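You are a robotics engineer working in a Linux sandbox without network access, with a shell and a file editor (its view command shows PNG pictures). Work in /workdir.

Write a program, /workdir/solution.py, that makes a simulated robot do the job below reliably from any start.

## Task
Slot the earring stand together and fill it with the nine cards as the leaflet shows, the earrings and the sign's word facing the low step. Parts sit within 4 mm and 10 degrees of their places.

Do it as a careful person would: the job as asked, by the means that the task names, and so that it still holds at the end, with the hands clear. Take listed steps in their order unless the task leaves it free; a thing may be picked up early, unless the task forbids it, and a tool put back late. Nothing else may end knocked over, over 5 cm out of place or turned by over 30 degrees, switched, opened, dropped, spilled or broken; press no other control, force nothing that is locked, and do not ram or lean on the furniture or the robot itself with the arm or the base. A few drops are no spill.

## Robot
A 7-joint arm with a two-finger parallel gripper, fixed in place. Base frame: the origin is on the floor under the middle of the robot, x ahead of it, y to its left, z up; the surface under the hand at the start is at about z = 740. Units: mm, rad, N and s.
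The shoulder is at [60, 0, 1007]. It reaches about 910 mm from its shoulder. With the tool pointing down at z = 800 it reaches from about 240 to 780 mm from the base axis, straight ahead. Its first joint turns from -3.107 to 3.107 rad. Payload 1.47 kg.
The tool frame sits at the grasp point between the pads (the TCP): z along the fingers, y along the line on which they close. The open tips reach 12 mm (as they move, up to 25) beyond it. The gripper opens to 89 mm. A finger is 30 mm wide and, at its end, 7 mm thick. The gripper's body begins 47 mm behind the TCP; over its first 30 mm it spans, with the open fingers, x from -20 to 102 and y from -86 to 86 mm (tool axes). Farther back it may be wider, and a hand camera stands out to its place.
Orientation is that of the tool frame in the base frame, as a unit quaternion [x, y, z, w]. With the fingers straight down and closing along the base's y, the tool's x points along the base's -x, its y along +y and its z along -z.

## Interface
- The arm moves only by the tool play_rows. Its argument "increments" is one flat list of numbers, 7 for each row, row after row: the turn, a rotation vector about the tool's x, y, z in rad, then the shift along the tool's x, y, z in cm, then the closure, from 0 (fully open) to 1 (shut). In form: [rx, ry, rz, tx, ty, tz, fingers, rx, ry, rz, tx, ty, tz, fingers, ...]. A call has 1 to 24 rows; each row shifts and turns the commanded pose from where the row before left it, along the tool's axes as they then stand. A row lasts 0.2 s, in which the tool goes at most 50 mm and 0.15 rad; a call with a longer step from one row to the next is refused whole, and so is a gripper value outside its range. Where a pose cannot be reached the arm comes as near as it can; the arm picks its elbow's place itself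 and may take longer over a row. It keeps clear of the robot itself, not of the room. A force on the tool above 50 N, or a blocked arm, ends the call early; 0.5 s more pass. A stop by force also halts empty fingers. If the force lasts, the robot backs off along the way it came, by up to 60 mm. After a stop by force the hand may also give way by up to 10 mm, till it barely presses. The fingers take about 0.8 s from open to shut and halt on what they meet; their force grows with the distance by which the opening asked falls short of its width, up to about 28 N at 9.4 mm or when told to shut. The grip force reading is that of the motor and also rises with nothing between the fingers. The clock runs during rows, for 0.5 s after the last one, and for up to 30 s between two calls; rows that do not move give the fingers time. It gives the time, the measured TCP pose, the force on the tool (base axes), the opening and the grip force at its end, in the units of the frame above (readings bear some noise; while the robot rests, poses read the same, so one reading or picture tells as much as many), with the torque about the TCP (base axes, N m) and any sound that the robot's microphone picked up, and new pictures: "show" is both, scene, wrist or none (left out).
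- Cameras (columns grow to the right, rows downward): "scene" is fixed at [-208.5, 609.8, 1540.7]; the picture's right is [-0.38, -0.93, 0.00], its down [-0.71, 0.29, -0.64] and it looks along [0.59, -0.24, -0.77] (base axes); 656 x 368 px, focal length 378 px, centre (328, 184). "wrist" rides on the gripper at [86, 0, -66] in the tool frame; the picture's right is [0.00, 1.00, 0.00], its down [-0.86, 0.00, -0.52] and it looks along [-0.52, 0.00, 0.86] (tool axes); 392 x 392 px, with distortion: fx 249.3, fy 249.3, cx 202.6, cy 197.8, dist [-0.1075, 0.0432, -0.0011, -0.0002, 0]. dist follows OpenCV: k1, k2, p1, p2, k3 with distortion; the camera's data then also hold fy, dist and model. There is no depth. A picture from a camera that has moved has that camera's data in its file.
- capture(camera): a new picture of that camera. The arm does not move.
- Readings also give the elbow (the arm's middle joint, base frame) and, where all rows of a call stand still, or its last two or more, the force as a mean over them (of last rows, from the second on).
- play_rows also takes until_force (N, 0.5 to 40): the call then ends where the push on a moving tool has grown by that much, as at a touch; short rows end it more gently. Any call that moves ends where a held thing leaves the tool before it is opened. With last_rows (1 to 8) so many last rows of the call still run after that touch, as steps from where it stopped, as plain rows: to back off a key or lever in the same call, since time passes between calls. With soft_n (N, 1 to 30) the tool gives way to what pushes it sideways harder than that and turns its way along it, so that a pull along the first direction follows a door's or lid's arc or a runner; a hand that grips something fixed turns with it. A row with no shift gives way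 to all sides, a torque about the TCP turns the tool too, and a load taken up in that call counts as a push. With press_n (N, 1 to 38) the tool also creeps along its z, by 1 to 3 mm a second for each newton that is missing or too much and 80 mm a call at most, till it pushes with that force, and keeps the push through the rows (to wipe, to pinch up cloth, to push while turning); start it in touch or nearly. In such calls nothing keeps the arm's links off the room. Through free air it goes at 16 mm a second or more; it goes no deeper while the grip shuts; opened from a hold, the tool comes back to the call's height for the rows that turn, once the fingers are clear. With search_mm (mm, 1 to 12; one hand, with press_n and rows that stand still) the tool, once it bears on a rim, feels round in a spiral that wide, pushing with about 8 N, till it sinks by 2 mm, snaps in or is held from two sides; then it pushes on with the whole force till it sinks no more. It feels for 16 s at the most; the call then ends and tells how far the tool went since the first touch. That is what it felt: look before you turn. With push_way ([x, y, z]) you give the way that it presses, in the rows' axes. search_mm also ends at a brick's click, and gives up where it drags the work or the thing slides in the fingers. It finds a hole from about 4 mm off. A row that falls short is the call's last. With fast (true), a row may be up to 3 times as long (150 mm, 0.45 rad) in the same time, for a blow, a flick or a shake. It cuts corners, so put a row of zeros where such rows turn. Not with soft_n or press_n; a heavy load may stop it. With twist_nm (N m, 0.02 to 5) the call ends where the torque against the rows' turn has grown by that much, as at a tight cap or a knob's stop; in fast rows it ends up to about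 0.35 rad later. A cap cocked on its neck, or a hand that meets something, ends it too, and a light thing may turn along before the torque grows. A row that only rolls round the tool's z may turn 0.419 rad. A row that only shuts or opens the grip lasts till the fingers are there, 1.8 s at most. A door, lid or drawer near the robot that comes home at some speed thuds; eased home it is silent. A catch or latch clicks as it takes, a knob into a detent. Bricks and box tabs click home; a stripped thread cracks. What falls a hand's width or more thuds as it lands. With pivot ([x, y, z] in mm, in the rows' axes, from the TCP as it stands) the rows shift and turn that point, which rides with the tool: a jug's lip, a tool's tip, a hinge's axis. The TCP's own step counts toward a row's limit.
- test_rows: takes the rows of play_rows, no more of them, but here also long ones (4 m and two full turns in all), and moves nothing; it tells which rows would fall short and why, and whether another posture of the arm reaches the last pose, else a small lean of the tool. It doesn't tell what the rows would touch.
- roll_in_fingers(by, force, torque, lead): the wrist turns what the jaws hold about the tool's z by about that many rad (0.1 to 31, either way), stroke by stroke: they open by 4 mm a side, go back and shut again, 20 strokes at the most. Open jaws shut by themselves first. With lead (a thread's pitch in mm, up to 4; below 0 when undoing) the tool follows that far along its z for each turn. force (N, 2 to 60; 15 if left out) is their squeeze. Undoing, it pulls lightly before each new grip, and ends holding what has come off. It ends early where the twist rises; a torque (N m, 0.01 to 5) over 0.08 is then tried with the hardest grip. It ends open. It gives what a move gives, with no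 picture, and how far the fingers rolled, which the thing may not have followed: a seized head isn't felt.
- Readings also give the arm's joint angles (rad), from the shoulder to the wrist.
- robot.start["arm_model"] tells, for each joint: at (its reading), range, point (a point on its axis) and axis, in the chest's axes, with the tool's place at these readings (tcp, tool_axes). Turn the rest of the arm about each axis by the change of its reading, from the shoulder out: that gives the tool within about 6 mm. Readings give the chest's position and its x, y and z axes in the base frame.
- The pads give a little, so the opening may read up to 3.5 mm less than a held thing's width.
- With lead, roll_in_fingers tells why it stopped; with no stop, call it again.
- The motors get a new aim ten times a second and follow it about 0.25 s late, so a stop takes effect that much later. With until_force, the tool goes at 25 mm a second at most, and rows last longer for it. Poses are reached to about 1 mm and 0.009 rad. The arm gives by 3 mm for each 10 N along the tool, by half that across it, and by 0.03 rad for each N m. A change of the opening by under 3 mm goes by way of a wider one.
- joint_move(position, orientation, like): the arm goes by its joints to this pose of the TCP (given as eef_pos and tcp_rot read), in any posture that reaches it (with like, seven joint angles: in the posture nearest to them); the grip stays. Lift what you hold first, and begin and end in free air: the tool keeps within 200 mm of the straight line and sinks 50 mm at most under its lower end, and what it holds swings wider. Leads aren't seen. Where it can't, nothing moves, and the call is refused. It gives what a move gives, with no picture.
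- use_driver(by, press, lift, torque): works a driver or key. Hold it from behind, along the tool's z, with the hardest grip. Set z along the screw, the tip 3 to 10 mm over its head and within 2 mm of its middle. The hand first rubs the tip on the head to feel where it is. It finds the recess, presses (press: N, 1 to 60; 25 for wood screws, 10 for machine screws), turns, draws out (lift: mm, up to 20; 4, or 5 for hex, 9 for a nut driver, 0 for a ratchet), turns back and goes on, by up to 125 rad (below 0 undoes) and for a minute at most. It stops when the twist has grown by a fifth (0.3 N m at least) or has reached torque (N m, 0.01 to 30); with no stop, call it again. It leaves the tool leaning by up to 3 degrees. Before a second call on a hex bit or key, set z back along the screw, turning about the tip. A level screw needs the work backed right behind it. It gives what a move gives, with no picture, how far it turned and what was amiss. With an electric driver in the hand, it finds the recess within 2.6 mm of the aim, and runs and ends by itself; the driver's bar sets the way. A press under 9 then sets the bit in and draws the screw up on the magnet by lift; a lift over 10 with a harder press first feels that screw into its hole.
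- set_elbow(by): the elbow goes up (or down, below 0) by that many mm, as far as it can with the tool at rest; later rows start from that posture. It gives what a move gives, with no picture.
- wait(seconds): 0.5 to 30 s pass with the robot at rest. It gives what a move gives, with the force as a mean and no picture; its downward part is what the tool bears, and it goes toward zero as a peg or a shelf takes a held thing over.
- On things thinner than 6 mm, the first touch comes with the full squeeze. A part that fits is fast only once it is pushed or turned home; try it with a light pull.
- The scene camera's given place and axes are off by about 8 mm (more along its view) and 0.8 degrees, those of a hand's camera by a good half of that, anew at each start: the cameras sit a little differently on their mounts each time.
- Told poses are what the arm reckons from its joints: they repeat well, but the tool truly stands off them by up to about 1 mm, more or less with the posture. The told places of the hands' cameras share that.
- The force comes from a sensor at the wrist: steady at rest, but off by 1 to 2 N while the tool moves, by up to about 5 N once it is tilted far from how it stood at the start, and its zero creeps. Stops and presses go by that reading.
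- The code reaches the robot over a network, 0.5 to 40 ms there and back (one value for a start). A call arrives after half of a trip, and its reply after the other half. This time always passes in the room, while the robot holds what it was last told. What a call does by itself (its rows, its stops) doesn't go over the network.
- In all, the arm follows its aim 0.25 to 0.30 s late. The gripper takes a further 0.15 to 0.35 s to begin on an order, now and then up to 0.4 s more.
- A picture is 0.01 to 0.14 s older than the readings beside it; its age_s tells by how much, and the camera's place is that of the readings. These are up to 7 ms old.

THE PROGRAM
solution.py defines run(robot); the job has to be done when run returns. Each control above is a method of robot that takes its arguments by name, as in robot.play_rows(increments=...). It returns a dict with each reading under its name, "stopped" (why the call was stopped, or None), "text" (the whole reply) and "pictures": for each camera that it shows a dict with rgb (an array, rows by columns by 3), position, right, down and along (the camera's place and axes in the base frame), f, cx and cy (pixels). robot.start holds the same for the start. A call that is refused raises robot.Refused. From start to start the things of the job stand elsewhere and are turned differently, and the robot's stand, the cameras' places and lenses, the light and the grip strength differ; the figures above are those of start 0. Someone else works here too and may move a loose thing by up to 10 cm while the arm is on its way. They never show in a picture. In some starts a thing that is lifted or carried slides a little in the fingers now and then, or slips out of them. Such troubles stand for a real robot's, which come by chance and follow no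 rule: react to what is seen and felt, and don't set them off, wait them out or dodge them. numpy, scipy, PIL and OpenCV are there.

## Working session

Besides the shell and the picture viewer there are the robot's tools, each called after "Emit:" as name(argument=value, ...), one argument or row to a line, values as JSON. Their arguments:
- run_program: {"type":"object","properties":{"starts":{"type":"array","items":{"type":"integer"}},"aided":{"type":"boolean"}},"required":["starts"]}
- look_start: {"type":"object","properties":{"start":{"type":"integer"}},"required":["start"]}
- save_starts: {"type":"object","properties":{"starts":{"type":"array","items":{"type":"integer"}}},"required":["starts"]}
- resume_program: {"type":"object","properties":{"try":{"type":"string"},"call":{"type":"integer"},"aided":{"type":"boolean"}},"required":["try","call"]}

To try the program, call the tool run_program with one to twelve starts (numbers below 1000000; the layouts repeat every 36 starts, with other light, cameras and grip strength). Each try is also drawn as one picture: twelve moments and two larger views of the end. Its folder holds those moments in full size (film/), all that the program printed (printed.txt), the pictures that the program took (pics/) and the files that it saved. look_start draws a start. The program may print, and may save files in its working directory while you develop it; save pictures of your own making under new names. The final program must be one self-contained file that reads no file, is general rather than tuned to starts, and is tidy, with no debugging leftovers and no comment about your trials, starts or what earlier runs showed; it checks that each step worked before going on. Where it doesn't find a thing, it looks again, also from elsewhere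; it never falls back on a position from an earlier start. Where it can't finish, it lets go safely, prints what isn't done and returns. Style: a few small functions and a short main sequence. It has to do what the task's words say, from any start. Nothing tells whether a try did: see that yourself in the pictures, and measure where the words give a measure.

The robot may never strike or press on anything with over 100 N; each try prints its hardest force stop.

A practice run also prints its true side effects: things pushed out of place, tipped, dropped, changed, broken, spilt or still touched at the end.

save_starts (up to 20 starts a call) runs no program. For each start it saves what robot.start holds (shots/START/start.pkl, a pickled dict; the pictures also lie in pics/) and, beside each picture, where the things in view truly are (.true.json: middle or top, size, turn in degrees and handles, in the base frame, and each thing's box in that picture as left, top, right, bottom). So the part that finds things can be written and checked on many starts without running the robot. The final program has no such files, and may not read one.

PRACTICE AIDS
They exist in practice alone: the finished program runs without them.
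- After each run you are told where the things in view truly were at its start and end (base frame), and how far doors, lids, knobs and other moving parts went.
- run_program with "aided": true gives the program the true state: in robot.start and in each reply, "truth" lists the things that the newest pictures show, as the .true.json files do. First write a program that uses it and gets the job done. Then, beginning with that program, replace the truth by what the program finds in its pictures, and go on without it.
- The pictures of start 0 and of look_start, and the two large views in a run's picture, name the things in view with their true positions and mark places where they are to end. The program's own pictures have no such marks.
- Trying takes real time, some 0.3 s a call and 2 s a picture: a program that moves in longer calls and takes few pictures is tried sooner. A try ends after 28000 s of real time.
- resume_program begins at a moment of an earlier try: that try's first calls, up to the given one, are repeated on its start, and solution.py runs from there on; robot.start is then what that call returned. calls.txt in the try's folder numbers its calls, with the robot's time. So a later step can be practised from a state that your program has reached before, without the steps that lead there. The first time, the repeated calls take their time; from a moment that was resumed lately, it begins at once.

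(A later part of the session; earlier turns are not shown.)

Emit:
run_program(
  starts=[140,141,142,143,144,145,146,147,148,149],
  aided=false,
)

```text
start 140: the program ran to its end; ended at 591 s after 261 calls; force stops 0; side effects: none; picture: runs/040_start140/film.png
truly, at the start (base frame, mm): stepped side middle [469.0, 405.0, 847.0], turned -45.0 degrees; stepped side middle [532.0, 342.0, 847.0], turned -45.0 degrees; slotted rail middle [284.0, 248.0, 758.0], turned 126.0 degrees; red disc earring card middle [42.0, 615.0, 786.0], turned -45.0 degrees; teal disc earring card middle [125.0, 610.0, 786.0], turned -45.0 degrees; slotted rail middle [320.0, 315.0, 761.0], turned 135.0 degrees; teal drop earring card middle [37.0, 697.0, 786.0], turned -45.0 degrees; yellow drop earring card middle [47.0, 532.0, 786.0], turned -45.0 degrees; red drop earring card middle [86.0, 571.0, 786.0], turned -45.0 degrees; slotted rail middle [426.0, 299.0, 761.0], turned -45.0 degrees; yellow bar earring card middle [3.0, 576.0, 786.0], turned -45.0 degrees; red bar earring card middle [-2.0, 658.0, 786.0], turned -45.0 degrees; teal bar earring card middle [81.0, 653.0, 786.0], turned -45.0 degrees; earrings sign middle [166.0, 725.0, 773.0], turned -45.0 degrees; earring stand board middle [272.0, 491.0, 753.0], turned -45.0 degrees; earring stand base middle [290.0, 509.0, 761.0], turned -45.0 degrees
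truly, at the end (base frame, mm): stepped side middle [230.0, 569.0, 851.0], turned -45.0 degrees; stepped side middle [350.0, 448.0, 851.0], turned -45.0 degrees; slotted rail middle [314.0, 533.0, 863.0], turned 135.0 degrees; red disc earring card middle [210.0, 505.0, 823.0], turned -45.0 degrees; teal disc earring card middle [248.0, 466.0, 823.0], turned -45.0 degrees; yellow disc earring card middle [287.0, 428.0, 823.0], turned -45.0 degrees; slotted rail middle [252.0, 471.0, 795.0], turned 135.0 degrees; teal drop earring card middle [240.0, 536.0, 857.0], turned -45.0 degrees; yellow drop earring card middle [279.0, 497.0, 857.0], turned -45.0 degrees; red drop earring card middle [317.0, 459.0, 857.0], turned -45.0 degrees; slotted rail middle [283.0, 502.0, 829.0], turned -45.0 degrees; yellow bar earring card middle [272.0, 567.0, 891.0], turned -45.0 degrees; red bar earring card middle [310.0, 529.0, 891.0], turned -45.0 degrees; teal bar earring card middle [348.0, 491.0, 891.0], turned -45.0 degrees; earrings sign middle [335.0, 553.0, 941.0], turned -45.0 degrees; earring stand base middle [290.0, 509.0, 761.0], turned -45.0 degrees
The stand is complete.

start 141: the program ran to its end; ended at 816 s after 356 calls; force stops 0; side effects: none; picture: runs/040_start141/film.png
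truly, at the start (base frame, mm): stepped side middle [504.0, 441.0, 847.0], turned -45.0 degrees; stepped side middle [568.0, 377.0, 847.0], turned -45.0 degrees; slotted rail middle [385.0, 258.0, 761.0], turned -45.0 degrees; red disc earring card middle [77.0, 650.0, 786.0], turned -45.0 degrees; teal disc earring card middle [160.0, 645.0, 786.0], turned -45.0 degrees; yellow disc earring card middle [-5.0, 655.0, 786.0], turned -45.0 degrees; slotted rail middle [424.0, 296.0, 761.0], turned -45.0 degrees; teal drop earring card middle [72.0, 733.0, 786.0], turned -45.0 degrees; yellow drop earring card middle [82.0, 567.0, 786.0], turned -45.0 degrees; red drop earring card middle [121.0, 606.0, 786.0], turned -45.0 degrees; slotted rail middle [462.0, 334.0, 761.0], turned -45.0 degrees; yellow bar earring card middle [38.0, 611.0, 786.0], turned -45.0 degrees; red bar earring card middle [33.0, 694.0, 786.0], turned -45.0 degrees; teal bar earring card middle [116.0, 689.0, 786.0], turned -45.0 degrees; earrings sign middle [202.0, 760.0, 773.0], turned -45.0 degrees
truly, at the end (base frame, mm): stepped side middle [265.0, 604.0, 851.0], turned -45.0 degrees; stepped side middle [385.0, 484.0, 851.0], turned -45.0 degrees; slotted rail middle [349.0, 569.0, 863.0], turned -45.0 degrees; red disc earring card middle [245.0, 540.0, 823.0], turned -45.0 degrees; teal disc earring card middle [283.0, 502.0, 823.0], turned -45.0 degrees; yellow disc earring card middle [321.0, 464.0, 823.0], turned -45.0 degrees; slotted rail middle [318.0, 538.0, 829.0], turned -45.0 degrees; teal drop earring card middle [275.0, 572.0, 857.0], turned -45.0 degrees; yellow drop earring card middle [313.0, 533.0, 857.0], turned -45.0 degrees; red drop earring card middle [351.0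, 495.0, 857.0], turned -45.0 degrees; slotted rail middle [287.0, 506.0, 795.0], turned -45.0 degrees; yellow bar earring card middle [307.0, 603.0, 891.0], turned -45.0 degrees; red bar earring card middle [345.0, 564.0, 891.0], turned -45.0 degrees; teal bar earring card middle [383.0, 526.0, 891.0], turned -45.0 degrees; earrings sign middle [370.0, 589.0, 941.0], turned -45.0 degrees; earring stand base middle [325.0, 544.0, 761.0], turned -45.0 degrees
yellow disc: it slipped out
sign: the arm fell short
The stand is complete.

start 142: the program ran to its end; ended at 1570 s after 600 calls; force stops 0; side effects: none; picture: runs/040_start142/film.png
truly, at the start (base frame, mm): stepped side middle [568.0, -45.0, 847.0], turned -90.0 degrees; stepped side middle [568.0, -135.0, 847.0], turned -90.0 degrees; slotted rail middle [353.0, -17.0, 761.0], turned 95.0 degrees; red disc earring card middle [414.0, 405.0, 786.0], turned -90.0 degrees; teal disc earring card middle [469.0, 343.0, 786.0], turned -90.0 degrees; yellow disc earring card middle [359.0, 467.0, 786.0], turned -90.0 degrees; slotted rail middle [410.0, -70.0, 761.0], turned -86.0 degrees; teal drop earring card middle [469.0, 467.0, 786.0], turned -90.0 degrees; yellow drop earring card middle [359.0, 343.0, 786.0], turned -90.0 degrees; red drop earring card middle [414.0, 343.0, 786.0], turned -90.0 degrees; slotted rail middle [463.0, -90.0, 761.0], turned -90.0 degrees; yellow bar earring card middle [359.0, 405.0, 786.0], turned -90.0 degrees; red bar earring card middle [414.0, 467.0, 786.0], turned -90.0 degrees; teal bar earring card middle [469.0, 405.0, 786.0], turned -90.0 degrees; earrings sign middle [580.0, 395.0, 773.0], turned -90.0 degrees; earring stand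 board middle [490.0, 155.0, 753.0], turned -90.0 degrees
truly, at the end (base frame, mm): stepped side middle [514.0, 240.0, 851.0], turned -90.0 degrees; stepped side middle [514.0, 70.0, 851.0], turned -90.0 degrees; slotted rail middle [461.0, 155.0, 795.0], turned 90.0 degrees; red disc earring card middle [455.0, 209.0, 823.0], turned -90.0 degrees; teal disc earring card middle [455.0, 155.0, 823.0], turned -90.0 degrees; yellow disc earring card middle [458.0, 102.0, 824.0], turned -90.0 degrees; slotted rail middle [549.0, 155.0, 863.0], turned -90.0 degrees; teal drop earring card middle [498.0, 210.0, 857.0], turned -90.0 degrees; yellow drop earring card middle [498.0, 155.0, 857.0], turned -90.0 degrees; red drop earring card middle [498.0, 102.0, 857.0], turned -90.0 degrees; slotted rail middle [505.0, 155.0, 829.0], turned -90.0 degrees; yellow bar earring card middle [543.0, 209.0, 891.0], turned -90.0 degrees; red bar earring card middle [543.0, 155.0, 891.0], turned -90.0 degrees; teal bar earring card middle [515.0, 357.0, 756.0], turned -90.0 degrees; earrings sign middle [580.0, 395.0, 773.0], turned -90.0 degrees; earring stand base middle [515.0, 155.0, 761.0], turned -90.0 degrees
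top rail: it slipped out
yellow disc: it slipped out
yellow disc: the fingers missed it
yellow disc: the fingers missed it
teal bar: it slipped out
teal bar: there is no room to grip it
yellow disc: it slipped out
yellow disc: the fingers met something
teal bar: there is no room to grip it
teal bar: there is no room to grip it
teal bar: there is no room to grip it
The work can't go on.
Not done: teal bar, sign

start 143: the program ran to its end; ended at 1935 s after 720 calls; force stops 0; side effects: none; picture: runs/040_start143/film.png
truly, at the start (base frame, mm): stepped side middle [469.0, 334.0, 847.0], turned -45.0 degrees; stepped side middle [532.0, 271.0, 847.0], turned -45.0 degrees; slotted rail middle [194.0, 382.0, 761.0], turned -44.0 degrees; red disc earring card middle [42.0, 544.0, 786.0], turned -45.0 degrees; teal disc earring card middle [125.0, 539.0, 786.0], turned -45.0 degrees; yellow disc earring card middle [-41.0, 549.0, 786.0], turned -45.0 degrees; slotted rail middle [388.0, 190.0, 761.0], turned -45.0 degrees; teal drop earring card middle [37.0, 626.0, 786.0], turned -45.0 degrees; yellow drop earring card middle [47.0, 461.0, 786.0], turned -45.0 degrees; red drop earring card middle [86.0, 500.0, 786.0], turned -45.0 degrees; slotted rail middle [426.0, 228.0, 761.0], turned -45.0 degrees; yellow bar earring card middle [3.0, 505.0, 786.0], turned -45.0 degrees; red bar earring card middle [-2.0, 588.0, 786.0], turned -45.0 degrees; teal bar earring card middle [81.0, 583.0, 786.0], turned -45.0 degrees; earrings sign middle [166.0, 654.0, 773.0], turned -45.0 degrees; earring stand base middle [290.0, 438.0, 761.0], turned -45.0 degrees
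truly, at the end (base frame, mm): stepped side middle [230.0, 499.0, 851.0], turned -45.0 degrees; stepped side middle [351.0, 379.0, 851.0], turned -45.0 degrees; slotted rail middle [315.0, 464.0, 863.0], turned -45.0 degrees; red disc earring card middle [211.0, 435.0, 823.0], turned -45.0 degrees; teal disc earring card middle [249.0, 397.0, 823.0], turned -45.0 degrees; yellow disc earring card middle [288.0, 358.0, 823.0], turned -45.0 degrees; slotted rail middle [284.0, 432.0, 829.0], turned -45.0 degrees; teal drop earring card middle [241.0, 465.0, 857.0], turned -45.0 degrees; yellow drop earring card middle [280.0, 427.0, 857.0], turned -45.0 degrees; red drop earring card middle [317.0, 389.0, 857.0], turned -45.0 degrees; slotted rail middle [253.0, 401.0, 795.0], turned -45.0 degrees; yellow bar earring card middle [272.0, 498.0, 891.0], turned -45.0 degrees; red bar earring card middle [311.0, 459.0, 891.0], turned -45.0 degrees; teal bar earring card middle [349.0, 421.0, 891.0], turned -45.0 degrees; earrings sign middle [336.0, 484.0, 941.0], turned -45.0 degrees; earring stand base middle [290.0, 439.0, 761.0], turned -45.0 degrees
yellow drop: it slipped out
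yellow drop: the fingers missed it
yellow drop: the fingers missed it
teal drop: it slipped out
teal drop: something lies in its place
teal drop: it slipped out
teal drop: it did not come free
teal drop: the arm fell short
teal drop: it slipped out
teal drop: it did not come free
The stand is complete.

start 144: the program ran to its end; ended at 266 s after 107 calls; force stops 0; side effects: none; picture: runs/040_start144/film.png
truly, at the start (base frame, mm): stepped side middle [575.0, 370.0, 847.0], turned -45.0 degrees; stepped side middle [639.0, 306.0, 847.0], turned -45.0 degrees; slotted rail middle [405.0, 197.0, 758.0], turned 143.0 degrees; red disc earring card middle [148.0, 579.0, 786.0], turned -45.0 degrees; teal disc earring card middle [231.0, 574.0, 786.0], turned -45.0 degrees; yellow disc earring card middle [65.0, 584.0, 786.0], turned -45.0 degrees; slotted rail middle [494.0, 226.0, 761.0], turned -45.0 degrees; teal drop earring card middle [143.0, 662.0, 786.0], turned -45.0 degrees; yellow drop earring card middle [153.0, 496.0, 786.0], turned -45.0 degrees; red drop earring card middle [192.0, 535.0, 786.0], turned -45.0 degrees; slotted rail middle [529.0, 387.0, 761.0], turned 35.0 degrees; yellow bar earring card middle [109.0, 540.0, 786.0], turned -45.0 degrees; red bar earring card middle [104.0, 623.0, 786.0], turned -45.0 degrees; teal bar earring card middle [187.0, 618.0, 786.0], turned -45.0 degrees; earrings sign middle [272.0, 689.0, 773.0], turned -45.0 degrees
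truly, at the end (base frame, mm): stepped side middle [336.0, 534.0, 851.0], turned -45.0 degrees; stepped side middle [795.0, 463.0, 813.0], turned -45.0 degrees; slotted rail middle [405.0, 197.0, 758.0], turned 143.0 degrees; red disc earring card middle [147.0, 578.0, 785.0], turned -45.0 degrees; teal disc earring card middle [230.0, 574.0, 785.0], turned -45.0 degrees; yellow disc earring card middle [64.0, 583.0, 785.0], turned -45.0 degrees; slotted rail middle [494.0, 226.0, 761.0], turned -45.0 degrees; teal drop earring card middle [142.0, 661.0, 785.0], turned -45.0 degrees; yellow drop earring card middle [152.0, 495.0, 785.0], turned -45.0 degrees; red drop earring card middle [191.0, 534.0, 785.0], turned -45.0 degrees; slotted rail middle [529.0, 387.0, 761.0], turned 35.0 degrees; yellow bar earring card middle [108.0, 539.0, 785.0], turned -45.0 degrees; red bar earring card middle [103.0, 622.0, 785.0], turned -45.0 degrees; teal bar earring card middle [186.0, 617.0, 785.0], turned -45.0 degrees; earrings sign middle [272.0, 689.0, 773.0], turned -45.0 degrees; earring stand base middle [396.0, 474.0, 761.0], turned -45.0 degrees
right side: it slipped out
right side: it was not found
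right side: it was not found
right side: it was not found
right side: it was not found
The work can't go on.
Not done: right side, low rail, middle rail, top rail, yellow disc, teal disc, red disc, red drop, yellow drop, teal drop, teal bar, red bar, yellow bar, sign

start 145: the program ran to its end; ended at 608 s after 266 calls; force stops 0; side effects: none; picture: runs/040_start145/film.png
truly, at the start (base frame, mm): stepped side middle [610.0, 405.0, 847.0], turned -45.0 degrees; stepped side middle [674.0, 342.0, 847.0], turned -45.0 degrees; slotted rail middle [491.0, 223.0, 761.0], turned -45.0 degrees; red disc earring card middle [183.0, 615.0, 786.0], turned -45.0 degrees; teal disc earring card middle [266.0, 610.0, 786.0], turned -45.0 degrees; yellow disc earring card middle [101.0, 620.0, 786.0], turned -45.0 degrees; slotted rail middle [712.0, 261.0, 749.0], turned -135.0 degrees; teal drop earring card middle [178.0, 697.0, 786.0], turned -45.0 degrees; yellow drop earring card middle [188.0, 532.0, 786.0], turned -45.0 degrees; red drop earring card middle [227.0, 571.0, 786.0], turned -45.0 degrees; slotted rail middle [568.0, 299.0, 761.0], turned -45.0 degrees; yellow bar earring card middle [144.0, 576.0, 786.0], turned -45.0 degrees; red bar earring card middle [139.0, 658.0, 786.0], turned -45.0 degrees; teal bar earring card middle [222.0, 653.0, 786.0], turned -45.0 degrees; earrings sign middle [308.0, 725.0, 773.0], turned -45.0 degrees; earring stand base middle [431.0, 509.0, 761.0], turned -45.0 degrees
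truly, at the end (base frame, mm): stepped side middle [371.0, 569.0, 851.0], turned -45.0 degrees; stepped side middle [491.0, 449.0, 851.0], turned -45.0 degrees; slotted rail middle [424.0, 502.0, 829.0], turned -45.0 degrees; red disc earring card middle [351.0, 504.0, 823.0], turned -45.0 degrees; teal disc earring card middle [389.0, 466.0, 823.0], turned -45.0 degrees; yellow disc earring card middle [427.0, 428.0, 823.0], turned -45.0 degrees; slotted rail middle [455.0, 534.0, 863.0], turned -45.0 degrees; teal drop earring card middle [381.0, 536.0, 857.0], turned -45.0 degrees; yellow drop earring card middle [420.0, 497.0, 857.0], turned -45.0 degrees; red drop earring card middle [458.0, 459.0, 857.0], turned -45.0 degrees; slotted rail middle [393.0, 471.0, 795.0], turned -45.0 degrees; yellow bar earring card middle [414.0, 569.0, 892.0], turned -45.0 degrees; red bar earring card middle [450.0, 529.0, 891.0], turned -45.0 degrees; teal bar earring card middle [488.0, 491.0, 891.0], turned -45.0 degrees; earrings sign middle [476.0, 554.0, 941.0], turned -45.0 degrees; earring stand base middle [431.0, 509.0, 761.0], turned -45.0 degrees
The stand is complete.

start 146: the program ran to its end; ended at 705 s after 305 calls; force stops 0; side effects: none; picture: runs/040_start146/film.png
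truly, at the start (base frame, mm): stepped side middle [618.0, 5.0, 847.0], turned -90.0 degrees; stepped side middle [618.0, -85.0, 847.0], turned -90.0 degrees; slotted rail middle [361.0, 90.0, 749.0], turned 92.0 degrees; red disc earring card middle [464.0, 455.0, 786.0], turned -90.0 degrees; teal disc earring card middle [519.0, 393.0, 786.0], turned -90.0 degrees; yellow disc earring card middle [409.0, 517.0, 786.0], turned -90.0 degrees; slotted rail middle [439.0, -19.0, 761.0], turned 71.0 degrees; teal drop earring card middle [519.0, 517.0, 786.0], turned -90.0 degrees; yellow drop earring card middle [409.0, 393.0, 786.0], turned -90.0 degrees; red drop earring card middle [464.0, 393.0, 786.0], turned -90.0 degrees; slotted rail middle [513.0, -40.0, 761.0], turned -90.0 degrees; yellow bar earring card middle [409.0, 455.0, 786.0], turned -90.0 degrees; red bar earring card middle [464.0, 517.0, 786.0], turned -90.0 degrees; teal bar earring card middle [519.0, 455.0, 786.0], turned -90.0 degrees; earrings sign middle [630.0, 445.0, 773.0], turned -90.0 degrees; earring stand board middle [540.0, 205.0, 753.0], turned -90.0 degrees
truly, at the end (base frame, mm): stepped side middle [564.0, 290.0, 851.0], turned -90.0 degrees; stepped side middle [564.0, 120.0, 851.0], turned -90.0 degrees; slotted rail middle [599.0, 205.0, 863.0], turned 90.0 degrees; red disc earring card middle [505.0, 258.0, 823.0], turned -90.0 degrees; teal disc earring card middle [505.0, 204.0, 823.0], turned -90.0 degrees; yellow disc earring card middle [505.0, 150.0, 823.0], turned -90.0 degrees; slotted rail middle [511.0, 204.0, 795.0], turned 90.0 degrees; teal drop earring card middle [548.0, 258.0, 857.0], turned -90.0 degrees; yellow drop earring card middle [548.0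, 204.0, 857.0], turned -90.0 degrees; red drop earring card middle [548.0, 150.0, 857.0], turned -90.0 degrees; slotted rail middle [555.0, 204.0, 829.0], turned -90.0 degrees; yellow bar earring card middle [594.0, 260.0, 892.0], turned -90.0 degrees; red bar earring card middle [593.0, 205.0, 891.0], turned -90.0 degrees; teal bar earring card middle [593.0, 151.0, 891.0], turned -90.0 degrees; earrings sign middle [628.0, 205.0, 941.0], turned -90.0 degrees; earring stand base middle [565.0, 205.0, 761.0], turned -90.0 degrees
middle rail: it has been moved
The stand is complete.

start 147: the program ran to its end; ended at 573 s after 256 calls; force stops 0; side effects: none; picture: runs/040_start147/film.png
truly, at the start (base frame, mm): stepped side middle [504.0, 370.0, 847.0], turned -45.0 degrees; stepped side middle [568.0, 306.0, 847.0], turned -45.0 degrees; slotted rail middle [351.0, 223.0, 761.0], turned -54.0 degrees; red disc earring card middle [77.0, 579.0, 786.0], turned -45.0 degrees; teal disc earring card middle [160.0, 574.0, 786.0], turned -45.0 degrees; yellow disc earring card middle [-5.0, 584.0, 786.0], turned -45.0 degrees; slotted rail middle [624.0, 301.0, 761.0], turned -144.0 degrees; teal drop earring card middle [72.0, 662.0, 786.0], turned -45.0 degrees; yellow drop earring card middle [82.0, 496.0, 786.0], turned -45.0 degrees; red drop earring card middle [121.0, 535.0, 786.0], turned -45.0 degrees; slotted rail middle [462.0, 264.0, 761.0], turned -45.0 degrees; yellow bar earring card middle [38.0, 540.0, 786.0], turned -45.0 degrees; red bar earring card middle [33.0, 623.0, 786.0], turned -45.0 degrees; teal bar earring card middle [116.0, 618.0, 786.0], turned -45.0 degrees; earrings sign middle [202.0, 689.0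, 773.0], turned -45.0 degrees; earring stand base middle [325.0, 474.0, 761.0], turned -45.0 degrees
truly, at the end (base frame, mm): stepped side middle [265.0, 534.0, 851.0], turned -45.0 degrees; stepped side middle [386.0, 414.0, 851.0], turned -45.0 degrees; slotted rail middle [288.0, 436.0, 795.0], turned -45.0 degrees; red disc earring card middle [246.0, 469.0, 823.0], turned -45.0 degrees; teal disc earring card middle [284.0, 432.0, 823.0], turned -45.0 degrees; yellow disc earring card middle [323.0, 393.0, 823.0], turned -45.0 degrees; slotted rail middle [350.0, 498.0, 863.0], turned -45.0 degrees; teal drop earring card middle [277.0, 502.0, 858.0], turned -44.0 degrees; yellow drop earring card middle [314.0, 463.0, 857.0], turned -44.0 degrees; red drop earring card middle [353.0, 425.0, 857.0], turned -44.0 degrees; slotted rail middle [319.0, 467.0, 829.0], turned -44.0 degrees; yellow bar earring card middle [307.0, 532.0, 891.0], turned -45.0 degrees; red bar earring card middle [345.0, 494.0, 891.0], turned -45.0 degrees; teal bar earring card middle [384.0, 456.0, 891.0], turned -45.0 degrees; earrings sign middle [371.0, 519.0, 941.0], turned -45.0 degrees; earring stand base middle [325.0, 474.0, 761.0], turned -45.0 degrees
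The stand is complete.

start 148: the program ran to its end; ended at 648 s after 283 calls; force stops 0; side effects: none; picture: runs/040_start148/film.png
truly, at the start (base frame, mm): stepped side middle [575.0, 370.0, 847.0], turned -45.0 degrees; stepped side middle [639.0, 306.0, 847.0], turned -45.0 degrees; slotted rail middle [379.0, 286.0, 761.0], turned -41.0 degrees; red disc earring card middle [148.0, 579.0, 786.0], turned -45.0 degrees; teal disc earring card middle [231.0, 574.0, 786.0], turned -45.0 degrees; yellow disc earring card middle [65.0, 584.0, 786.0], turned -45.0 degrees; slotted rail middle [519.0, 242.0, 761.0], turned 149.0 degrees; teal drop earring card middle [143.0, 662.0, 786.0], turned -45.0 degrees; yellow drop earring card middle [153.0, 496.0, 786.0], turned -45.0 degrees; red drop earring card middle [192.0, 535.0, 786.0], turned -45.0 degrees; slotted rail middle [639.0, 359.0, 761.0], turned -132.0 degrees; yellow bar earring card middle [109.0, 540.0, 786.0], turned -45.0 degrees; red bar earring card middle [104.0, 623.0, 786.0], turned -45.0 degrees; teal bar earring card middle [187.0, 618.0, 786.0], turned -45.0 degrees; earrings sign middle [272.0, 689.0, 773.0], turned -45.0 degrees; earring stand board middle [378.0, 456.0, 753.0], turned -45.0 degrees
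truly, at the end (base frame, mm): stepped side middle [335.0, 534.0, 851.0], turned -45.0 degrees; stepped side middle [456.0, 413.0, 851.0], turned -45.0 degrees; slotted rail middle [389.0, 467.0, 829.0], turned -45.0 degrees; red disc earring card middle [315.0, 470.0, 823.0], turned -45.0 degrees; teal disc earring card middle [353.0, 432.0, 823.0], turned -45.0 degrees; yellow disc earring card middle [392.0, 393.0, 823.0], turned -45.0 degrees; slotted rail middle [358.0, 435.0, 795.0], turned 135.0 degrees; teal drop earring card middle [346.0, 501.0, 857.0], turned -45.0 degrees; yellow drop earring card middle [384.0, 463.0, 857.0], turned -45.0 degrees; red drop earring card middle [422.0, 425.0, 857.0], turned -45.0 degrees; slotted rail middle [420.0, 498.0, 863.0], turned -45.0 degrees; yellow bar earring card middle [377.0, 532.0, 891.0], turned -45.0 degrees; red bar earring card middle [415.0, 494.0, 891.0], turned -45.0 degrees; teal bar earring card middle [453.0, 456.0, 891.0], turned -45.0 degrees; earrings sign middle [440.0, 519.0, 941.0], turned -45.0 degrees; earring stand base middle [396.0, 474.0, 761.0], turned -45.0 degrees
top rail: the fingers missed it
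The stand is complete.

start 149: the program ran to its end; ended at 679 s after 301 calls; force stops 0; side effects: none; picture: runs/040_start149/film.png
truly, at the start (base frame, mm): stepped side middle [618.0, 5.0, 847.0], turned -90.0 degrees; stepped side middle [618.0, -85.0, 847.0], turned -90.0 degrees; slotted rail middle [380.0, 60.0, 760.0], turned -99.0 degrees; red disc earring card middle [464.0, 455.0, 786.0], turned -90.0 degrees; teal disc earring card middle [519.0, 393.0, 786.0], turned -90.0 degrees; yellow disc earring card middle [409.0, 517.0, 786.0], turned -90.0 degrees; slotted rail middle [483.0, -145.0, 761.0], turned 175.0 degrees; teal drop earring card middle [519.0, 517.0, 786.0], turned -90.0 degrees; yellow drop earring card middle [409.0, 393.0, 786.0], turned -90.0 degrees; red drop earring card middle [464.0, 393.0, 786.0], turned -90.0 degrees; slotted rail middle [684.0, 245.0, 761.0], turned 91.0 degrees; yellow bar earring card middle [409.0, 455.0, 786.0], turned -90.0 degrees; red bar earring card middle [464.0, 517.0, 786.0], turned -90.0 degrees; teal bar earring card middle [519.0, 455.0, 786.0], turned -90.0 degrees; earrings sign middle [630.0, 445.0, 773.0], turned -90.0 degrees; earring stand board middle [540.0, 205.0, 753.0], turned -90.0 degrees
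truly, at the end (base frame, mm): stepped side middle [565.0, 290.0, 851.0], turned -90.0 degrees; stepped side middle [565.0, 120.0, 851.0], turned -90.0 degrees; slotted rail middle [555.0, 205.0, 829.0], turned -90.0 degrees; red disc earring card middle [505.0, 259.0, 823.0], turned -90.0 degrees; teal disc earring card middle [505.0, 205.0, 823.0], turned -90.0 degrees; yellow disc earring card middle [505.0, 152.0, 823.0], turned -90.0 degrees; slotted rail middle [511.0, 206.0, 795.0], turned -90.0 degrees; teal drop earring card middle [549.0, 259.0, 857.0], turned -90.0 degrees; yellow drop earring card middle [549.0, 206.0, 857.0], turned -90.0 degrees; red drop earring card middle [549.0, 152.0, 857.0], turned -90.0 degrees; slotted rail middle [599.0, 206.0, 863.0], turned 90.0 degrees; yellow bar earring card middle [593.0, 260.0, 891.0], turned -90.0 degrees; red bar earring card middle [595.0, 206.0, 892.0], turned -90.0 degrees; teal bar earring card middle [593.0, 152.0, 891.0], turned -90.0 degrees; earrings sign middle [629.0, 205.0, 941.0], turned -90.0 degrees; earring stand base middle [565.0, 205.0, 761.0], turned -90.0 degrees
The stand is complete.
```

```bash
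cd /workdir && cat tmp/brief.sh; tail -60 runs/040_start144/notes.txt | cut -c1-200
```

```text
grep -h "SLIP\|TROUBLE\|RECOVERED\| move \| true \|gripped\|squared\|#" $1/notes.txt | awk -v a=${2:-0} -v b=${3:-99999} '$1>=a && $1<=b' | sed 's/np.float64//; s/array//; s/  */ /g; s/\.0\([],]\)/\1/g; s/\.\([], ]\)/\1/g; s/out of reach, approached as far as the arm can: row [0-9]* //; s/(1 is at.*//; s/\(gripped [a-z ]*[0-9.]*\) \[[^]]*\] [0-9.]*/\1/; s/; the commanded.*//' | grep -v "gripped.* 0.[0-9]* 1$" | cut -c1-110
26 cards [0 8 4 5 2 6 7 3 1] [0.85 0.82 0.86 0.75 0.77 0.82 0.65 0.62 0.6 ]
26 rail 0.77
26 rail 0.7
26 rail 0.69
30   fit pick SIDE 0.66 [ 0.9  0.1  0.  -0.   0.1  0. ]
33 shut 5.9 [0.1 0.  0. ]
33 gripped left side 5.9 [0.1 0.  0. ] 22.1 0.11 1
36 hold left side 0.7 0.7 [-0. -0.  0. -0.  0. -0.]
36   fit see_stand STAND 0.72 [ 0.1 -0.2 -0.1  0.  -0.   0.1]
36   fit line_up BASE 0.72 [ 0. -0. -0.  0. -0.  0.]
38    push 0.7 [-0.1  0.1 -0. ]
38 inserted left side (0, 0) 0.7 [0.1 0.  0.1]
43   fit see_stand STAND 0.78 [ 0.4  0.1  0.1 -0.   0.  -0.1]
43 check left side 0.73 [-0.6  0.6  0.2  0.2 -0.5  0. ]
46   fit pick SIDE 0.71 [ 0.9  0.1  0.   0.   0.1 -0.1]
49 shut 5.9 [-0.2 -0.4  0. ]
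49 gripped right side 5.9 [-0.2 -0.4  0. ] 21.5 0.26 1
51    # play_rows 119.8 ['stopped in row 8: the held thing left the tool; the commanded pose is now the measured one']
51 TROUBLE it slipped out
58   fit see_board BOARD 0.63 [ 0.  -0.2 -0.   0.  -0.   0.1]
58   fit see_board BOARD 0.63 [-0.6 -0.  -0.   0.  -0.   0.2]
58 board 0.63 [ 0.1 -0.3 -0.   0.  -0.   0.1]
58   fit see_stand STAND 0.69 [-0.9  0.3  0.  -0.   0.   0. ]
58   fit see_stand STAND 0.68 [-1.   0.6  0.  -0.   0.  -0.1]
60 votes 0.0 [292. 123. 118.]
62 votes 0.0 [ 401. -168.   65.]
64 votes 0.0 [-368.  -38.  148.]
66 votes 0.0 [397.  77.  80.]
66 TROUBLE it was not found
71   fit see_board BOARD 0.64 [ 0.1 -0.1  0.   0.  -0.   0.1]
71   fit see_board BOARD 0.64 [ 0.4 -0.2  0.   0.  -0.   0.1]
71 board 0.64 [ 0.1 -0.1  0.   0.  -0.   0.1]
71   fit see_stand STAND 0.69 [ 0.1  0.1 -0.  -0.   0.  -0. ]
71   fit see_stand STAND 0.68 [-0.1  0.2 -0.  -0.   0.  -0.1]
73 votes 0.0 [289. 128. 109.]
75 votes 0.0 [440. -92.  35.]
77 votes 0.0 [-363.   72.   31.]
79 votes 0.01 [377. -37.  92.]
79 TROUBLE it was not found
84   fit see_board BOARD 0.63 [ 1.1  0.  -0.   0.  -0.   0.1]
84   fit see_board BOARD 0.63 [ 1.3 -0.1 -0.   0.  -0.   0.1]
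84 board 0.63 [ 1.1  0.  -0.   0.  -0.   0.1]
84   fit see_stand STAND 0.67 [ 0.2  0.1  0.1 -0.   0.  -0.1]
84   fit see_stand STAND 0.67 [-0.9  0.1  0.2 -0.   0.  -0.1]
86 votes 0.04 [195.  96.  34.]
88 votes 0.02 [365. 138.  53.]
90 votes 0.01 [-155.  -39.   38.]
92 votes 0.0 [-382.   -5.  119.]
92 TROUBLE it was not found
97   fit see_board BOARD 0.63 [ 0.9  0.  -0.1  0.   0.   0.1]
97   fit see_board BOARD 0.63 [ 0.8 -0.2 -0.1  0.   0.   0.1]
97 board 0.63 [ 0.9  0.  -0.1  0.   0.   0.1]
97   fit see_stand STAND 0.67 [-0.5  0.  -0.2 -0.   0.  -0. ]
97   fit see_stand STAND 0.66 [-1.4 -0.  -0.2 -0.   0.  -0. ]
99 votes 0.01 [283. 132. 131.]
101 votes 0.03 [-77. -16.  99.]
103 votes 0.03 [-75. -18. 113.]
105 votes 0.03 [-164.  -42.  168.]
105 TROUBLE it was not found
106 TROUBLE The work can't go on.
```

View /workdir/runs/040_start144/film.png

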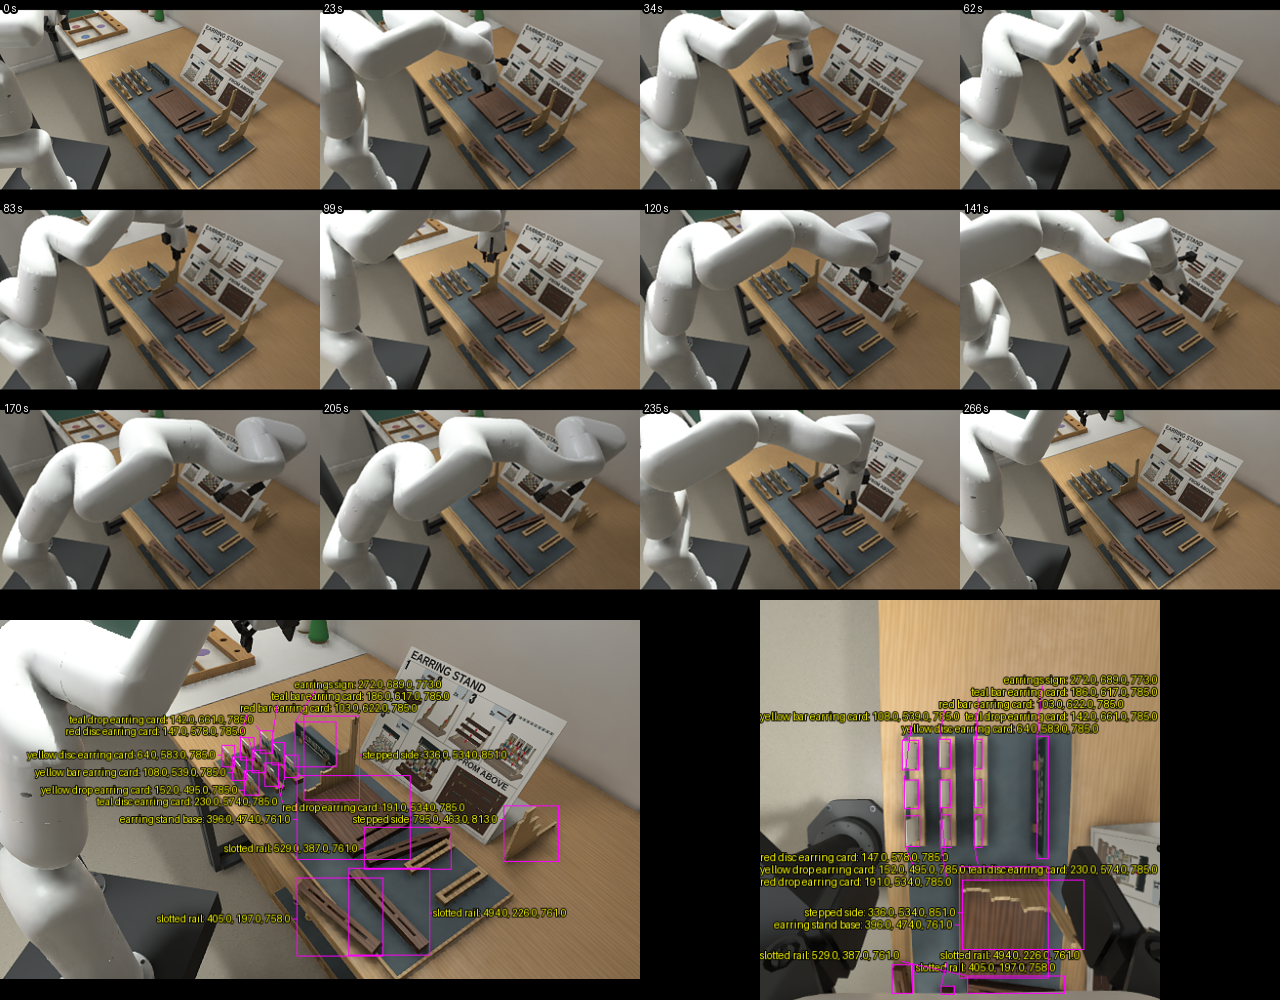

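```bash
cd /workdir && cat src/d_arm.py src/e_bench.py
```

```text
# ---------------------------------------------------------------- moving

DOWN = turned(x=np.pi)
OPEN = 89.0
BODY = [(-24, 24, -50, 50, -95, -68), (-38, 38, -52, 52, -150, -95), (-42, 42, -42, 42, -290, -150),
        (68, 104, -16, 16, -88, -47), (30, 80, -8, 8, -125, -70), (-60, -36, -22, 22, -120, -72)]


def hand_solids(tool, width):
    return solids(tool, np.r_[finger_boxes(width), BODY])


class Arm:
    """The robot, with a running estimate of its commanded pose (the aim)."""

    def __init__(self, robot):
        self.robot, self.closure, self.mount = robot, 0.0, np.eye(4)
        model = robot.start["arm_model"]
        joints = np.array(model["point"])
        self.shoulder = joints[1] + robot.start["chest position"]
        self.span = np.linalg.norm(joints[3] - joints[1]) + np.linalg.norm(joints[5] - joints[3])
        wrist, axis = model["tcp"] - joints[5], np.array(model["axis"][6])
        self.wrist_back, self.wrist_aside = wrist @ axis, np.linalg.norm(np.cross(wrist, axis))
        self.read(robot.start)
        self.aim, self.doubt = self.pose, 100 * self.SCATTER

    SCATTER = np.diag([0.35] * 3 + [0.003] * 3) ** 2

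    def read(self, reply):
        self.pose = pose(reply["eef_pos"], Rotation.from_quat(reply["tcp_rot"]).as_rotvec())
        self.width, self.force = reply["gripper_width"], np.array(reply["force"])
        self.joints, self.reply = reply["joint angles"], reply

    def track(self, goal):
        """Carry the aim on to the goal, and correct it by the measured pose."""
        back = inv(goal) @ self.aim
        carry = np.kron(np.eye(2), back[:3, :3])
        carry[:3, 3:] = np.cross(back[:3, 3], back[:3, :3].T).T
        self.doubt = carry @ self.doubt @ carry.T + 0.02 * self.SCATTER
        miss = twist(inv(goal) @ self.pose)
        total = self.doubt + self.SCATTER * (1 + self.force @ self.force)
        if self.reply["stopped"] or miss @ inv(total) @ miss > 60:
            self.aim, self.doubt = self.pose, 25 * self.SCATTER
        else:
            gain = self.doubt @ inv(total)
            self.aim, self.doubt = goal @ untwist(gain @ miss), self.doubt - gain @ self.doubt

    def play(self, path, **options):
        """Go through the poses, one row each. False if the arm was stopped or fell short."""
        for first in range(0, len(path), 24):
            poses = [self.aim] + path[first:first + 24]
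            steps = [twist(inv(a) @ b) for a, b in zip(poses, poses[1:])]
            rows = [float(v) for s in steps for v in (*s[3:], *s[:3] / 10, self.closure)]
            self.read(self.robot.play_rows(increments=rows, **options))
            self.track(poses[-1])
            miss = twist(inv(poses[-1]) @ self.aim)
            if self.reply["stopped"] or np.linalg.norm(miss[:3]) > 8 or np.linalg.norm(miss[3:]) > 0.025:
                return False
        return True

    def heading(self, tool):
        """The tool's bearing from the shoulder, and how far the camera's side is turned from it."""
        out = tool[:2, 3] - self.shoulder[:2]
        bearing = np.arctan2(out[1], out[0])
        return bearing, wrap(np.arctan2(tool[1, 0] + tool[0, 1], tool[0, 0] - tool[1, 1]) - bearing)

    def line(self, start, goal, step):
        """Poses along a straight line that turn the way the last joint allows."""
        h0, h1 = (sum(self.heading(T)) for T in (start, goal))
        upright = turned(z=-h0) @ start
        lean = twist(inv(upright) @ turned(z=-h1) @ goal)[3:]
        shift = goal[:3, 3] - start[:3, 3]
        count = int(max(np.linalg.norm(shift) / step, (abs(h1 - h0) + np.linalg.norm(lean)) / 0.12)) + 1
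        path = []
        for s in np.arange(1, count + 1) / count:
            path.append(turned(z=h0 + s * (h1 - h0)) @ upright @ pose(turn=s * lean))
            path[-1][:3, 3] = start[:3, 3] + s * shift
        return path

    def move(self, goal, step=15.0, **options):
        return self.play(self.line(self.aim, goal, step) + [goal], **options)

    def untwine(self, goal):
        """Reach the goal with the elbow on top; it drifts aside in the course of the rows."""
        bearing, turn = self.heading(goal)
        try:
            self.read(self.robot.joint_move(position=goal[:3, 3].tolist(),
                                            orientation=Rotation.from_matrix(goal[:3, :3]).as_quat().tolist(),
                                            like=[bearing, 0.3, 0, 1.7, 0, 1.1, -turn]))
        except self.robot.Refused:
            return
        self.aim, self.doubt = self.pose, 25 * self.SCATTER

    def press(self, force):
        self.play([self.aim] * 12, press_n=force)
        self.aim, self.doubt = self.pose, 25 * self.SCATTER

    def grip(self, width):
        closure = float(np.clip(1 - width / OPEN, 0, 1))
        if closure != self.closure:
            self.closure = closure
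            self.play([self.aim] * 5)

    def stretch(self, tool):
        """The distance from the shoulder to the wrist at this pose."""
        axis = tool[:3, 2]
        out = tool[:3, 3] - self.wrist_back * axis - self.shoulder
        return np.hypot(out @ axis, np.linalg.norm(np.cross(out, axis)) - self.wrist_aside)

    def spare_reach(self, tool):
        stretch = self.stretch(tool)
        return min(self.span - stretch, stretch - 170, 200 * (2.75 - abs(self.heading(tool)[1])))

    def within_reach(self, tool):
        """The pose, drawn toward or pushed from the shoulder as far as is needed."""
        for _ in range(40):
            stretch = self.stretch(tool)
            excess = stretch - np.clip(stretch, 190, self.span - 12)
            if abs(excess) < 0.1:
                break
            tool = pose(np.r_[-excess * unit(tool[:2, 3] - self.shoulder[:2]), 0]) @ tool
        return tool

    def look(self):
        picture = self.robot.capture(camera="wrist")["pictures"]["wrist"]
        return View(picture, self.mount, self.pose, self.width)


# ---------------------------------------------------------------- the bench

NUDGED = (2, 2, 0.7, 0.002, 0.002, 0.012)
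SEEN = 0.45
# The table, and the room behind the board where the leaflet stands.
ROOM = ([(-900, 900, -221, 600, -200, -BOARD_THICKNESS)]
        + [(-380, 380, y, 500, -BOARD_THICKNESS, z) for y, z in ((150, 20), (190, 60), (225, 150), (270, 270))])


class Bench:
    """What is known of the board and the parts, and the ways to move among them."""

    def __init__(self, robot):
        self.arm = Arm(robot)
        self.board, self.base = Part("board", BOARD), Part("base", BASE, np.eye(4))
        self.sides = [Part(f"{name} side", SIDE, pose((x, 0, 0), (0, 0, np.pi / 2)), [self.base])
                      for name, x in (("left", -SIDE_X), ("right", SIDE_X))]
        self.rails = [Part(f"{name} rail", RAIL, pose((0, y, z + 3)), self.sides)
                      for name, (y, z) in zip(("low", "middle", "top"), SEATS)]
        self.cards = [Part(name, CARD, rail.place @ pose((x, 0, 0)), [rail])
                      for rail, row in zip(self.rails, LEAFLET) for name, x in zip(row[::-1], CARD_X[::-1])]
        self.sign = Part("sign", SIGN, pose((0, POST_NOTCH[0], POST_NOTCH[1] - 8)), self.sides)
        self.parts = [self.board, self.base, *self.sides, *self.rails, *self.cards, self.sign]
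        self.base.seated = True
        self.held = self.grip = self.hold = self.origin = self.mat = None
        self.daring, self.misses, self.random = 4.0, [], np.random.default_rng(0)

    def others(self, *parts):
        if self.held:
            self.held.pose = self.arm.pose @ self.hold
        return solids_of([p for p in self.parts if p not in parts])

    def obstacles(self, *parts):
        return np.r_[self.others(*parts), solids(self.board.pose, ROOM)]

    def room(self, tools, width, obstacles, load=None, hold=None, enough=30.0):
        """The least gap that the hand and its load keep at these poses."""
        moving = [hand_solids(T, width) for T in tools]
        moving += [solids(T @ hold, load.shape.boxes) for T in tools if load]
        return clearance(np.concatenate(moving), obstacles, enough)

    def route(self, goal, step):
        """The poses on the way to the goal: up, across and down, as high as the things need."""
        arm, obstacles, routes = self.arm, self.obstacles(self.held), []
        gap = 10 if not self.held else 24 if self.held.shape is SIDE else 14
        if any(part.lost for part in self.parts):
            gap = 60
        for lift in (0, 12, 25, 40, 60, 85, 120, 160, 200, 240):
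            top = max(arm.aim[2, 3], goal[2, 3]) + lift
            first, last = (arm.within_reach(raised(T, top - T[2, 3])) for T in (arm.aim, goal))
            legs = [[arm.line(arm.aim, first, s), [arm.within_reach(T) for T in arm.line(first, last, s)],
                     arm.line(last, goal, s)] for s in (10, step)]
            up, across, down = (self.room(leg, arm.width, obstacles, self.held, self.hold, gap) for leg in legs[0])
            routes.append((across + 2 * min(up, down, 3) - lift / 25, sum((leg + leg[-1:] for leg in legs[1]), [])))
            if across >= gap and min(up, down) >= 3:
                break
        return max(routes, key=lambda route: route[0])[1]

    def untwine(self):
        """Go up into free air and back to the usual posture. A flipped wrist swings wide in that."""
        arm, obstacles = self.arm, self.obstacles(self.held)
        gap = 150 if abs(arm.joints[4]) > 1.5 or arm.joints[5] < 0 else 55
        for lift in range(0, 330, 30):
            above = arm.within_reach(raised(arm.aim, lift))
            if self.room([above], arm.width, obstacles, self.held, self.hold, gap) >= gap:
                break
        arm.move(above, 30)
        level = pose(above[:3, 3], (0, 0, sum(arm.heading(above)))) @ DOWN
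        arm.untwine(arm.within_reach(level) if arm.joints[5] < 0 else above)

    def approach(self, goal):
        """Go to the goal, or as near as the joints allow. False if the arm fell short."""
        arm = self.arm
        for again in (False, True):
            if again or abs(arm.joints[2]) > 0.7 or abs(arm.joints[4]) > 1.8 or arm.joints[5] < 0:
                self.untwine()
            arrived = arm.play(self.route(goal, 25 if self.held else 35) + [goal])
            if self.held and arm.width < 1:
                raise Trouble("it slipped out")
            if arm.reply["stopped"]:
                raise Trouble("the arm was stopped on its way")
            if arrived:
                return True
        return False

    def travel(self, goal):
        if not self.approach(goal):
            raise Trouble("the arm fell short")

    def over(self, x, y, z, heading, pitch):
        """A tool pose in the board's frame; the camera is on the side that heading (degrees) gives."""
        return self.board.pose @ pose((x, y, z), (0, 0, np.radians(heading))) @ DOWN @ turned(y=pitch)

    def look_from(self, tool):
        self.approach(self.arm.within_reach(tool))
        return self.arm.look()

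    def look_at(self, point, toward, distance):
        """A picture of the point, taken from that direction."""
        arm, obstacles, options = self.arm, self.obstacles(self.held), []
        lean = pose(point, Rotation.align_vectors([toward], [(0, 0, 1)])[0].as_rotvec())
        for back, angle in itertools.product((0, 50, 100, 150), np.arange(16) * np.pi / 8):
            eye = lean @ pose((0, 0, distance + back), (0, 0, angle))
            wanted = eye @ DOWN @ turned(y=0.42) @ pose((-86, 0, 66))
            tool = arm.within_reach(wanted)
            cost = (back / 100 + np.linalg.norm(tool - wanted) / 100 + np.arccos(-tool[2, 2])
                    + 0.1 * abs(arm.heading(tool)[1] - arm.heading(arm.aim)[1]))
            gap = self.room([tool], arm.width, obstacles, self.held, self.hold)
            options.append((cost + 30 - gap + max(-arm.spare_reach(tool), 0), tool))
        return self.look_from(min(options, key=lambda option: option[0])[1])

    def refit(self, part, views, sigma, pivot=(0, 0, 0)):
        """Correct a part's pose if the pictures show it about there."""
        T, score = fit(part.shape, part.pose, views, self.others(part), sigma, pivot)
        if score > SEEN:
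            part.pose = T
        return score > SEEN

    def places(self, views, measure, size, height, extent, count, blocks):
        """Level poses at which the pictures show a patch of that colour and size."""
        frame = raised(self.board.pose, height)
        values = ground_map(views, frame, extent, 4, lambda v: measure(*log_colours(v, self.mat)), blocks)
        headings = np.radians(np.arange(-90, 90, 2))
        return [frame @ T for T in best_places(values, extent, 4, patch(*size), np.hypot(*size) / 2 + 20,
                                               headings, count)]
```

```bash
cd /workdir && sh tmp/brief.sh runs/040_start142 | head -70; cat tmp/common.py
```

```text
44 squared [ 1.3 -0 16.6]
78 squared [-1.2 -0.8 18.3]
149 # play_rows 318.8 ['stopped in row 1: the held thing left the tool
149 TROUBLE it slipped out
189 # play_rows 419.2 ['stopped in row 6: the held thing left the tool
191 TROUBLE it slipped out
236 move yellow disc 2.54 2.0 10 [ 290 -100 1 -37 -37 84]
247 gripped yellow disc 0.0 2.54 11
249 TROUBLE the fingers missed it
268 move yellow disc 2.61 2.0 10 [ 275 -100 39 -100 -100 43]
277 # play_rows 676.0 ['stopped in row 4: the held thing left the tool
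277 gripped yellow disc 0.0 2.61 11
279 TROUBLE the fingers missed it
362 # play_rows 863.1 ['heard: thud', 'stopped in row 19: the held thing left the tool
362 TROUBLE it slipped out
381 TROUBLE there is no room to grip it
425 move yellow disc 2.74 2.0 10 [ 290 -106 15 -37 -84 37]
435 gripped yellow disc 2.4 2.74 11
437 # play_rows 1080.5 ['stopped in row 19: the held thing left the tool
437 TROUBLE it slipped out
456 move yellow disc 2.19 2.0 10 [252 -82 38 30 136 -77]
462 # play_rows 1155.8 ["(row 5: the arm would meet the robot's body; short by 4."]
465 # play_rows 1157.6 ["(row 1: the arm would meet the robot's body; short by 3."]
466 # play_rows 1158.4 ["(row 1: the arm would meet the robot's body; short by 5."]
466 TROUBLE the fingers met something
469 # REFUSED joint_move it found no way there; nothing moved
491 move yellow disc 2.27 2.0 10 [252 -82 38 30 136 -77]
500 gripped yellow disc 1.9 2.27 11
517 move yellow disc 1.11 22 0 [ 200 30 15 0 -127 127]
523 gripped yellow disc 16.3 1.11 1
545 gripped yellow disc 1.9 1.13 11
552 squared [ 1 -0.3 -0.5]
555 gripped yellow disc 1.9 1.13 1
578 TROUBLE there is no room to grip it
588 TROUBLE there is no room to grip it
598 TROUBLE there is no room to grip it
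599 TROUBLE The work can't go on.
import pickle,time,json,glob,sys,os
exec(''.join(open(f).read() for f in sorted(glob.glob('/workdir/src/[a-y]_*.py'))))
np.set_printoptions(suppress=True,linewidth=200)
def true_board(s):
    t=json.load(open(f'/workdir/shots/{s%36}/pics/000_scene.true.json'))['things']
    sg=[x for x in t if 'sign' in x['name']][0]
    R=turned(z=np.radians(sg['yaw']))
    return pose(np.array(sg['centre'])-apply(R,[-240,65,21]))@R

def load(path):
    out=[]
    with open(path,'rb') as f:
        while True:
            try: out.append(pickle.load(f))
            except EOFError: break
    return out
def views_of(L,mount=np.eye(4)):
    out=[]
    for i,(n,k,r) in enumerate(L):
        if 'eef_pos' in r: last=r
        if r.get('pictures') and 'wrist' in r['pictures']:
            T=pose(last['eef_pos'],Rotation.from_quat(last['tcp_rot']).as_rotvec())
            v=View(r['pictures']['wrist'],mount,T,last['gripper_width']); v.tool=T; v.call=i; v.truth=r.get('truth'); v.width=last['gripper_width']; out.append(v)
    return out
def draw(v,items,sc=1.7,blocks=None,flip=True):
    im=cv2.resize(v.rgb[...,::-1].astype('u1'),None,fx=sc,fy=sc,interpolation=cv2.INTER_CUBIC)
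    for it in items:
        shape,T=it[:2]; col=it[2] if len(it)>2 else (0,0,255)
        bl=np.concatenate([np.zeros((0,5,3))]+[solids(o[1],o[0].boxes) for o in items if o is not it]) if blocks is None else blocks
        for u in Trace(v,shape,T,bl,2).uv: cv2.circle(im,tuple(np.rint(((u+.5)*sc-.5)*16).astype(int)),12,col,-1,cv2.LINE_AA,4)
    return np.ascontiguousarray(im[::-1,::-1]) if flip else im
def sheet(ims,nc,path='tmp/v.png'):
    ims=list(ims)
    while len(ims)%nc: ims.append(ims[0]*0)
    cv2.imwrite(path,np.vstack([np.hstack(ims[i:i+nc]) for i in range(0,len(ims),nc)]))
SH={'BASE':BASE,'SIDE':SIDE,'RAIL':RAIL,'SIGN':SIGN,'CARD':CARD,'BOARD':BOARD}
_cache={}
def run_data(d):
    if d not in _cache:
        _cache.clear()
        L=load(f'{d}/log.pkl'); F=load(f'{d}/fits.pkl')
        for f in F:
            f['sh']=SH.get(f['shape']) or Shape([f['geom'][0]],f['geom'][1])
        _cache[d]=(L,F)
    return _cache[d]
def view_at(L,i,P=None):
    last=[r for n,k,r in L[:i+1] if 'eef_pos' in r][-1]
    T=pose(last['eef_pos'],Rotation.from_quat(last['tcp_rot']).as_rotvec())
    v=View(L[i][2]['pictures']['wrist'],np.eye(4),T,last['gripper_width']); v.tool=T; v.call=i; v.truth=L[i][2].get('truth'); v.width=last['gripper_width']
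    if P is not None: v.pose=P
    return v
import re
def note(*a):
    if VERBOSE: print('   ',*a)
VERBOSE=False
K = np.array([1, 1, 1, 57.3, 57.3, 57.3])
class FakeRobot:
    def __init__(s,start): s.start=start
def bench_at(d,L,statefile):
    st=pickle.load(open(statefile,'rb')); b=Bench(FakeRobot(L[0][2])); b.arm.mount=st['mount']; b.mat=st['mat']
    for p,(T,seated,last) in zip(b.parts,st['parts']): p.pose,p.seated,p.last_seen=T,seated,last
    b.arm.read([r for n,k,r in L[:st['n']+1] if 'eef_pos' in r][-1]); b.arm.aim=b.arm.pose
    return b,st['n']
def falls(dirs):
    for d in dirs:
        L=load(d+'/log.pkl')
        for l in open(d+'/notes.txt'):
            m=re.match(r'(\d+) FALLEN (.*?) \[(.*?)\] (\S+) (\S+) (\[.*\])',l)
            if not m: continue
            n=int(m[1]); sf=[f for f in glob.glob(f'{d}/state_*_{m[2].replace(" ","_")}.pkl')]
            sf=max(sf,key=lambda f:int(f.split('state_')[1].split('_')[0]))
            b,n0=bench_at(d,L,sf); part=[p for p in b.parts if p.name==m[2]][0]
            if part.pose is not None: part.last_seen,part.pose=part.pose,None
            V=views_of(L,b.arm.mount)
            yield dict(tag=f'{d.split("start")[1]}:{n0}',bench=b,part=part,far=[v for v in V if v.call<=n][-2:],near=[v for v in V if v.call>n][:3],centre=np.array(eval(m[6])),yaw=float(m[4]),tilt=float(m[5]),dir=d,n=n0)
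def state_at(d,n):
    L,F=run_data(d); st=[s for s in load(d+'/states.pkl') if s['n']<=n][-1]
    b=Bench(FakeRobot(L[0][2])); b.arm.mount=st['mount']; b.mat=st['mat']
    for p,v in zip(b.parts,st['parts']): p.pose,p.seated,p.last_seen,p.face_seen=v
    b.arm.read([r for _,k,r in L[:st['n']+1] if 'eef_pos' in r][-1]); b.arm.aim=b.arm.pose
    return b,[p for p in b.parts if p.name==st['name']][0],st['n']
```

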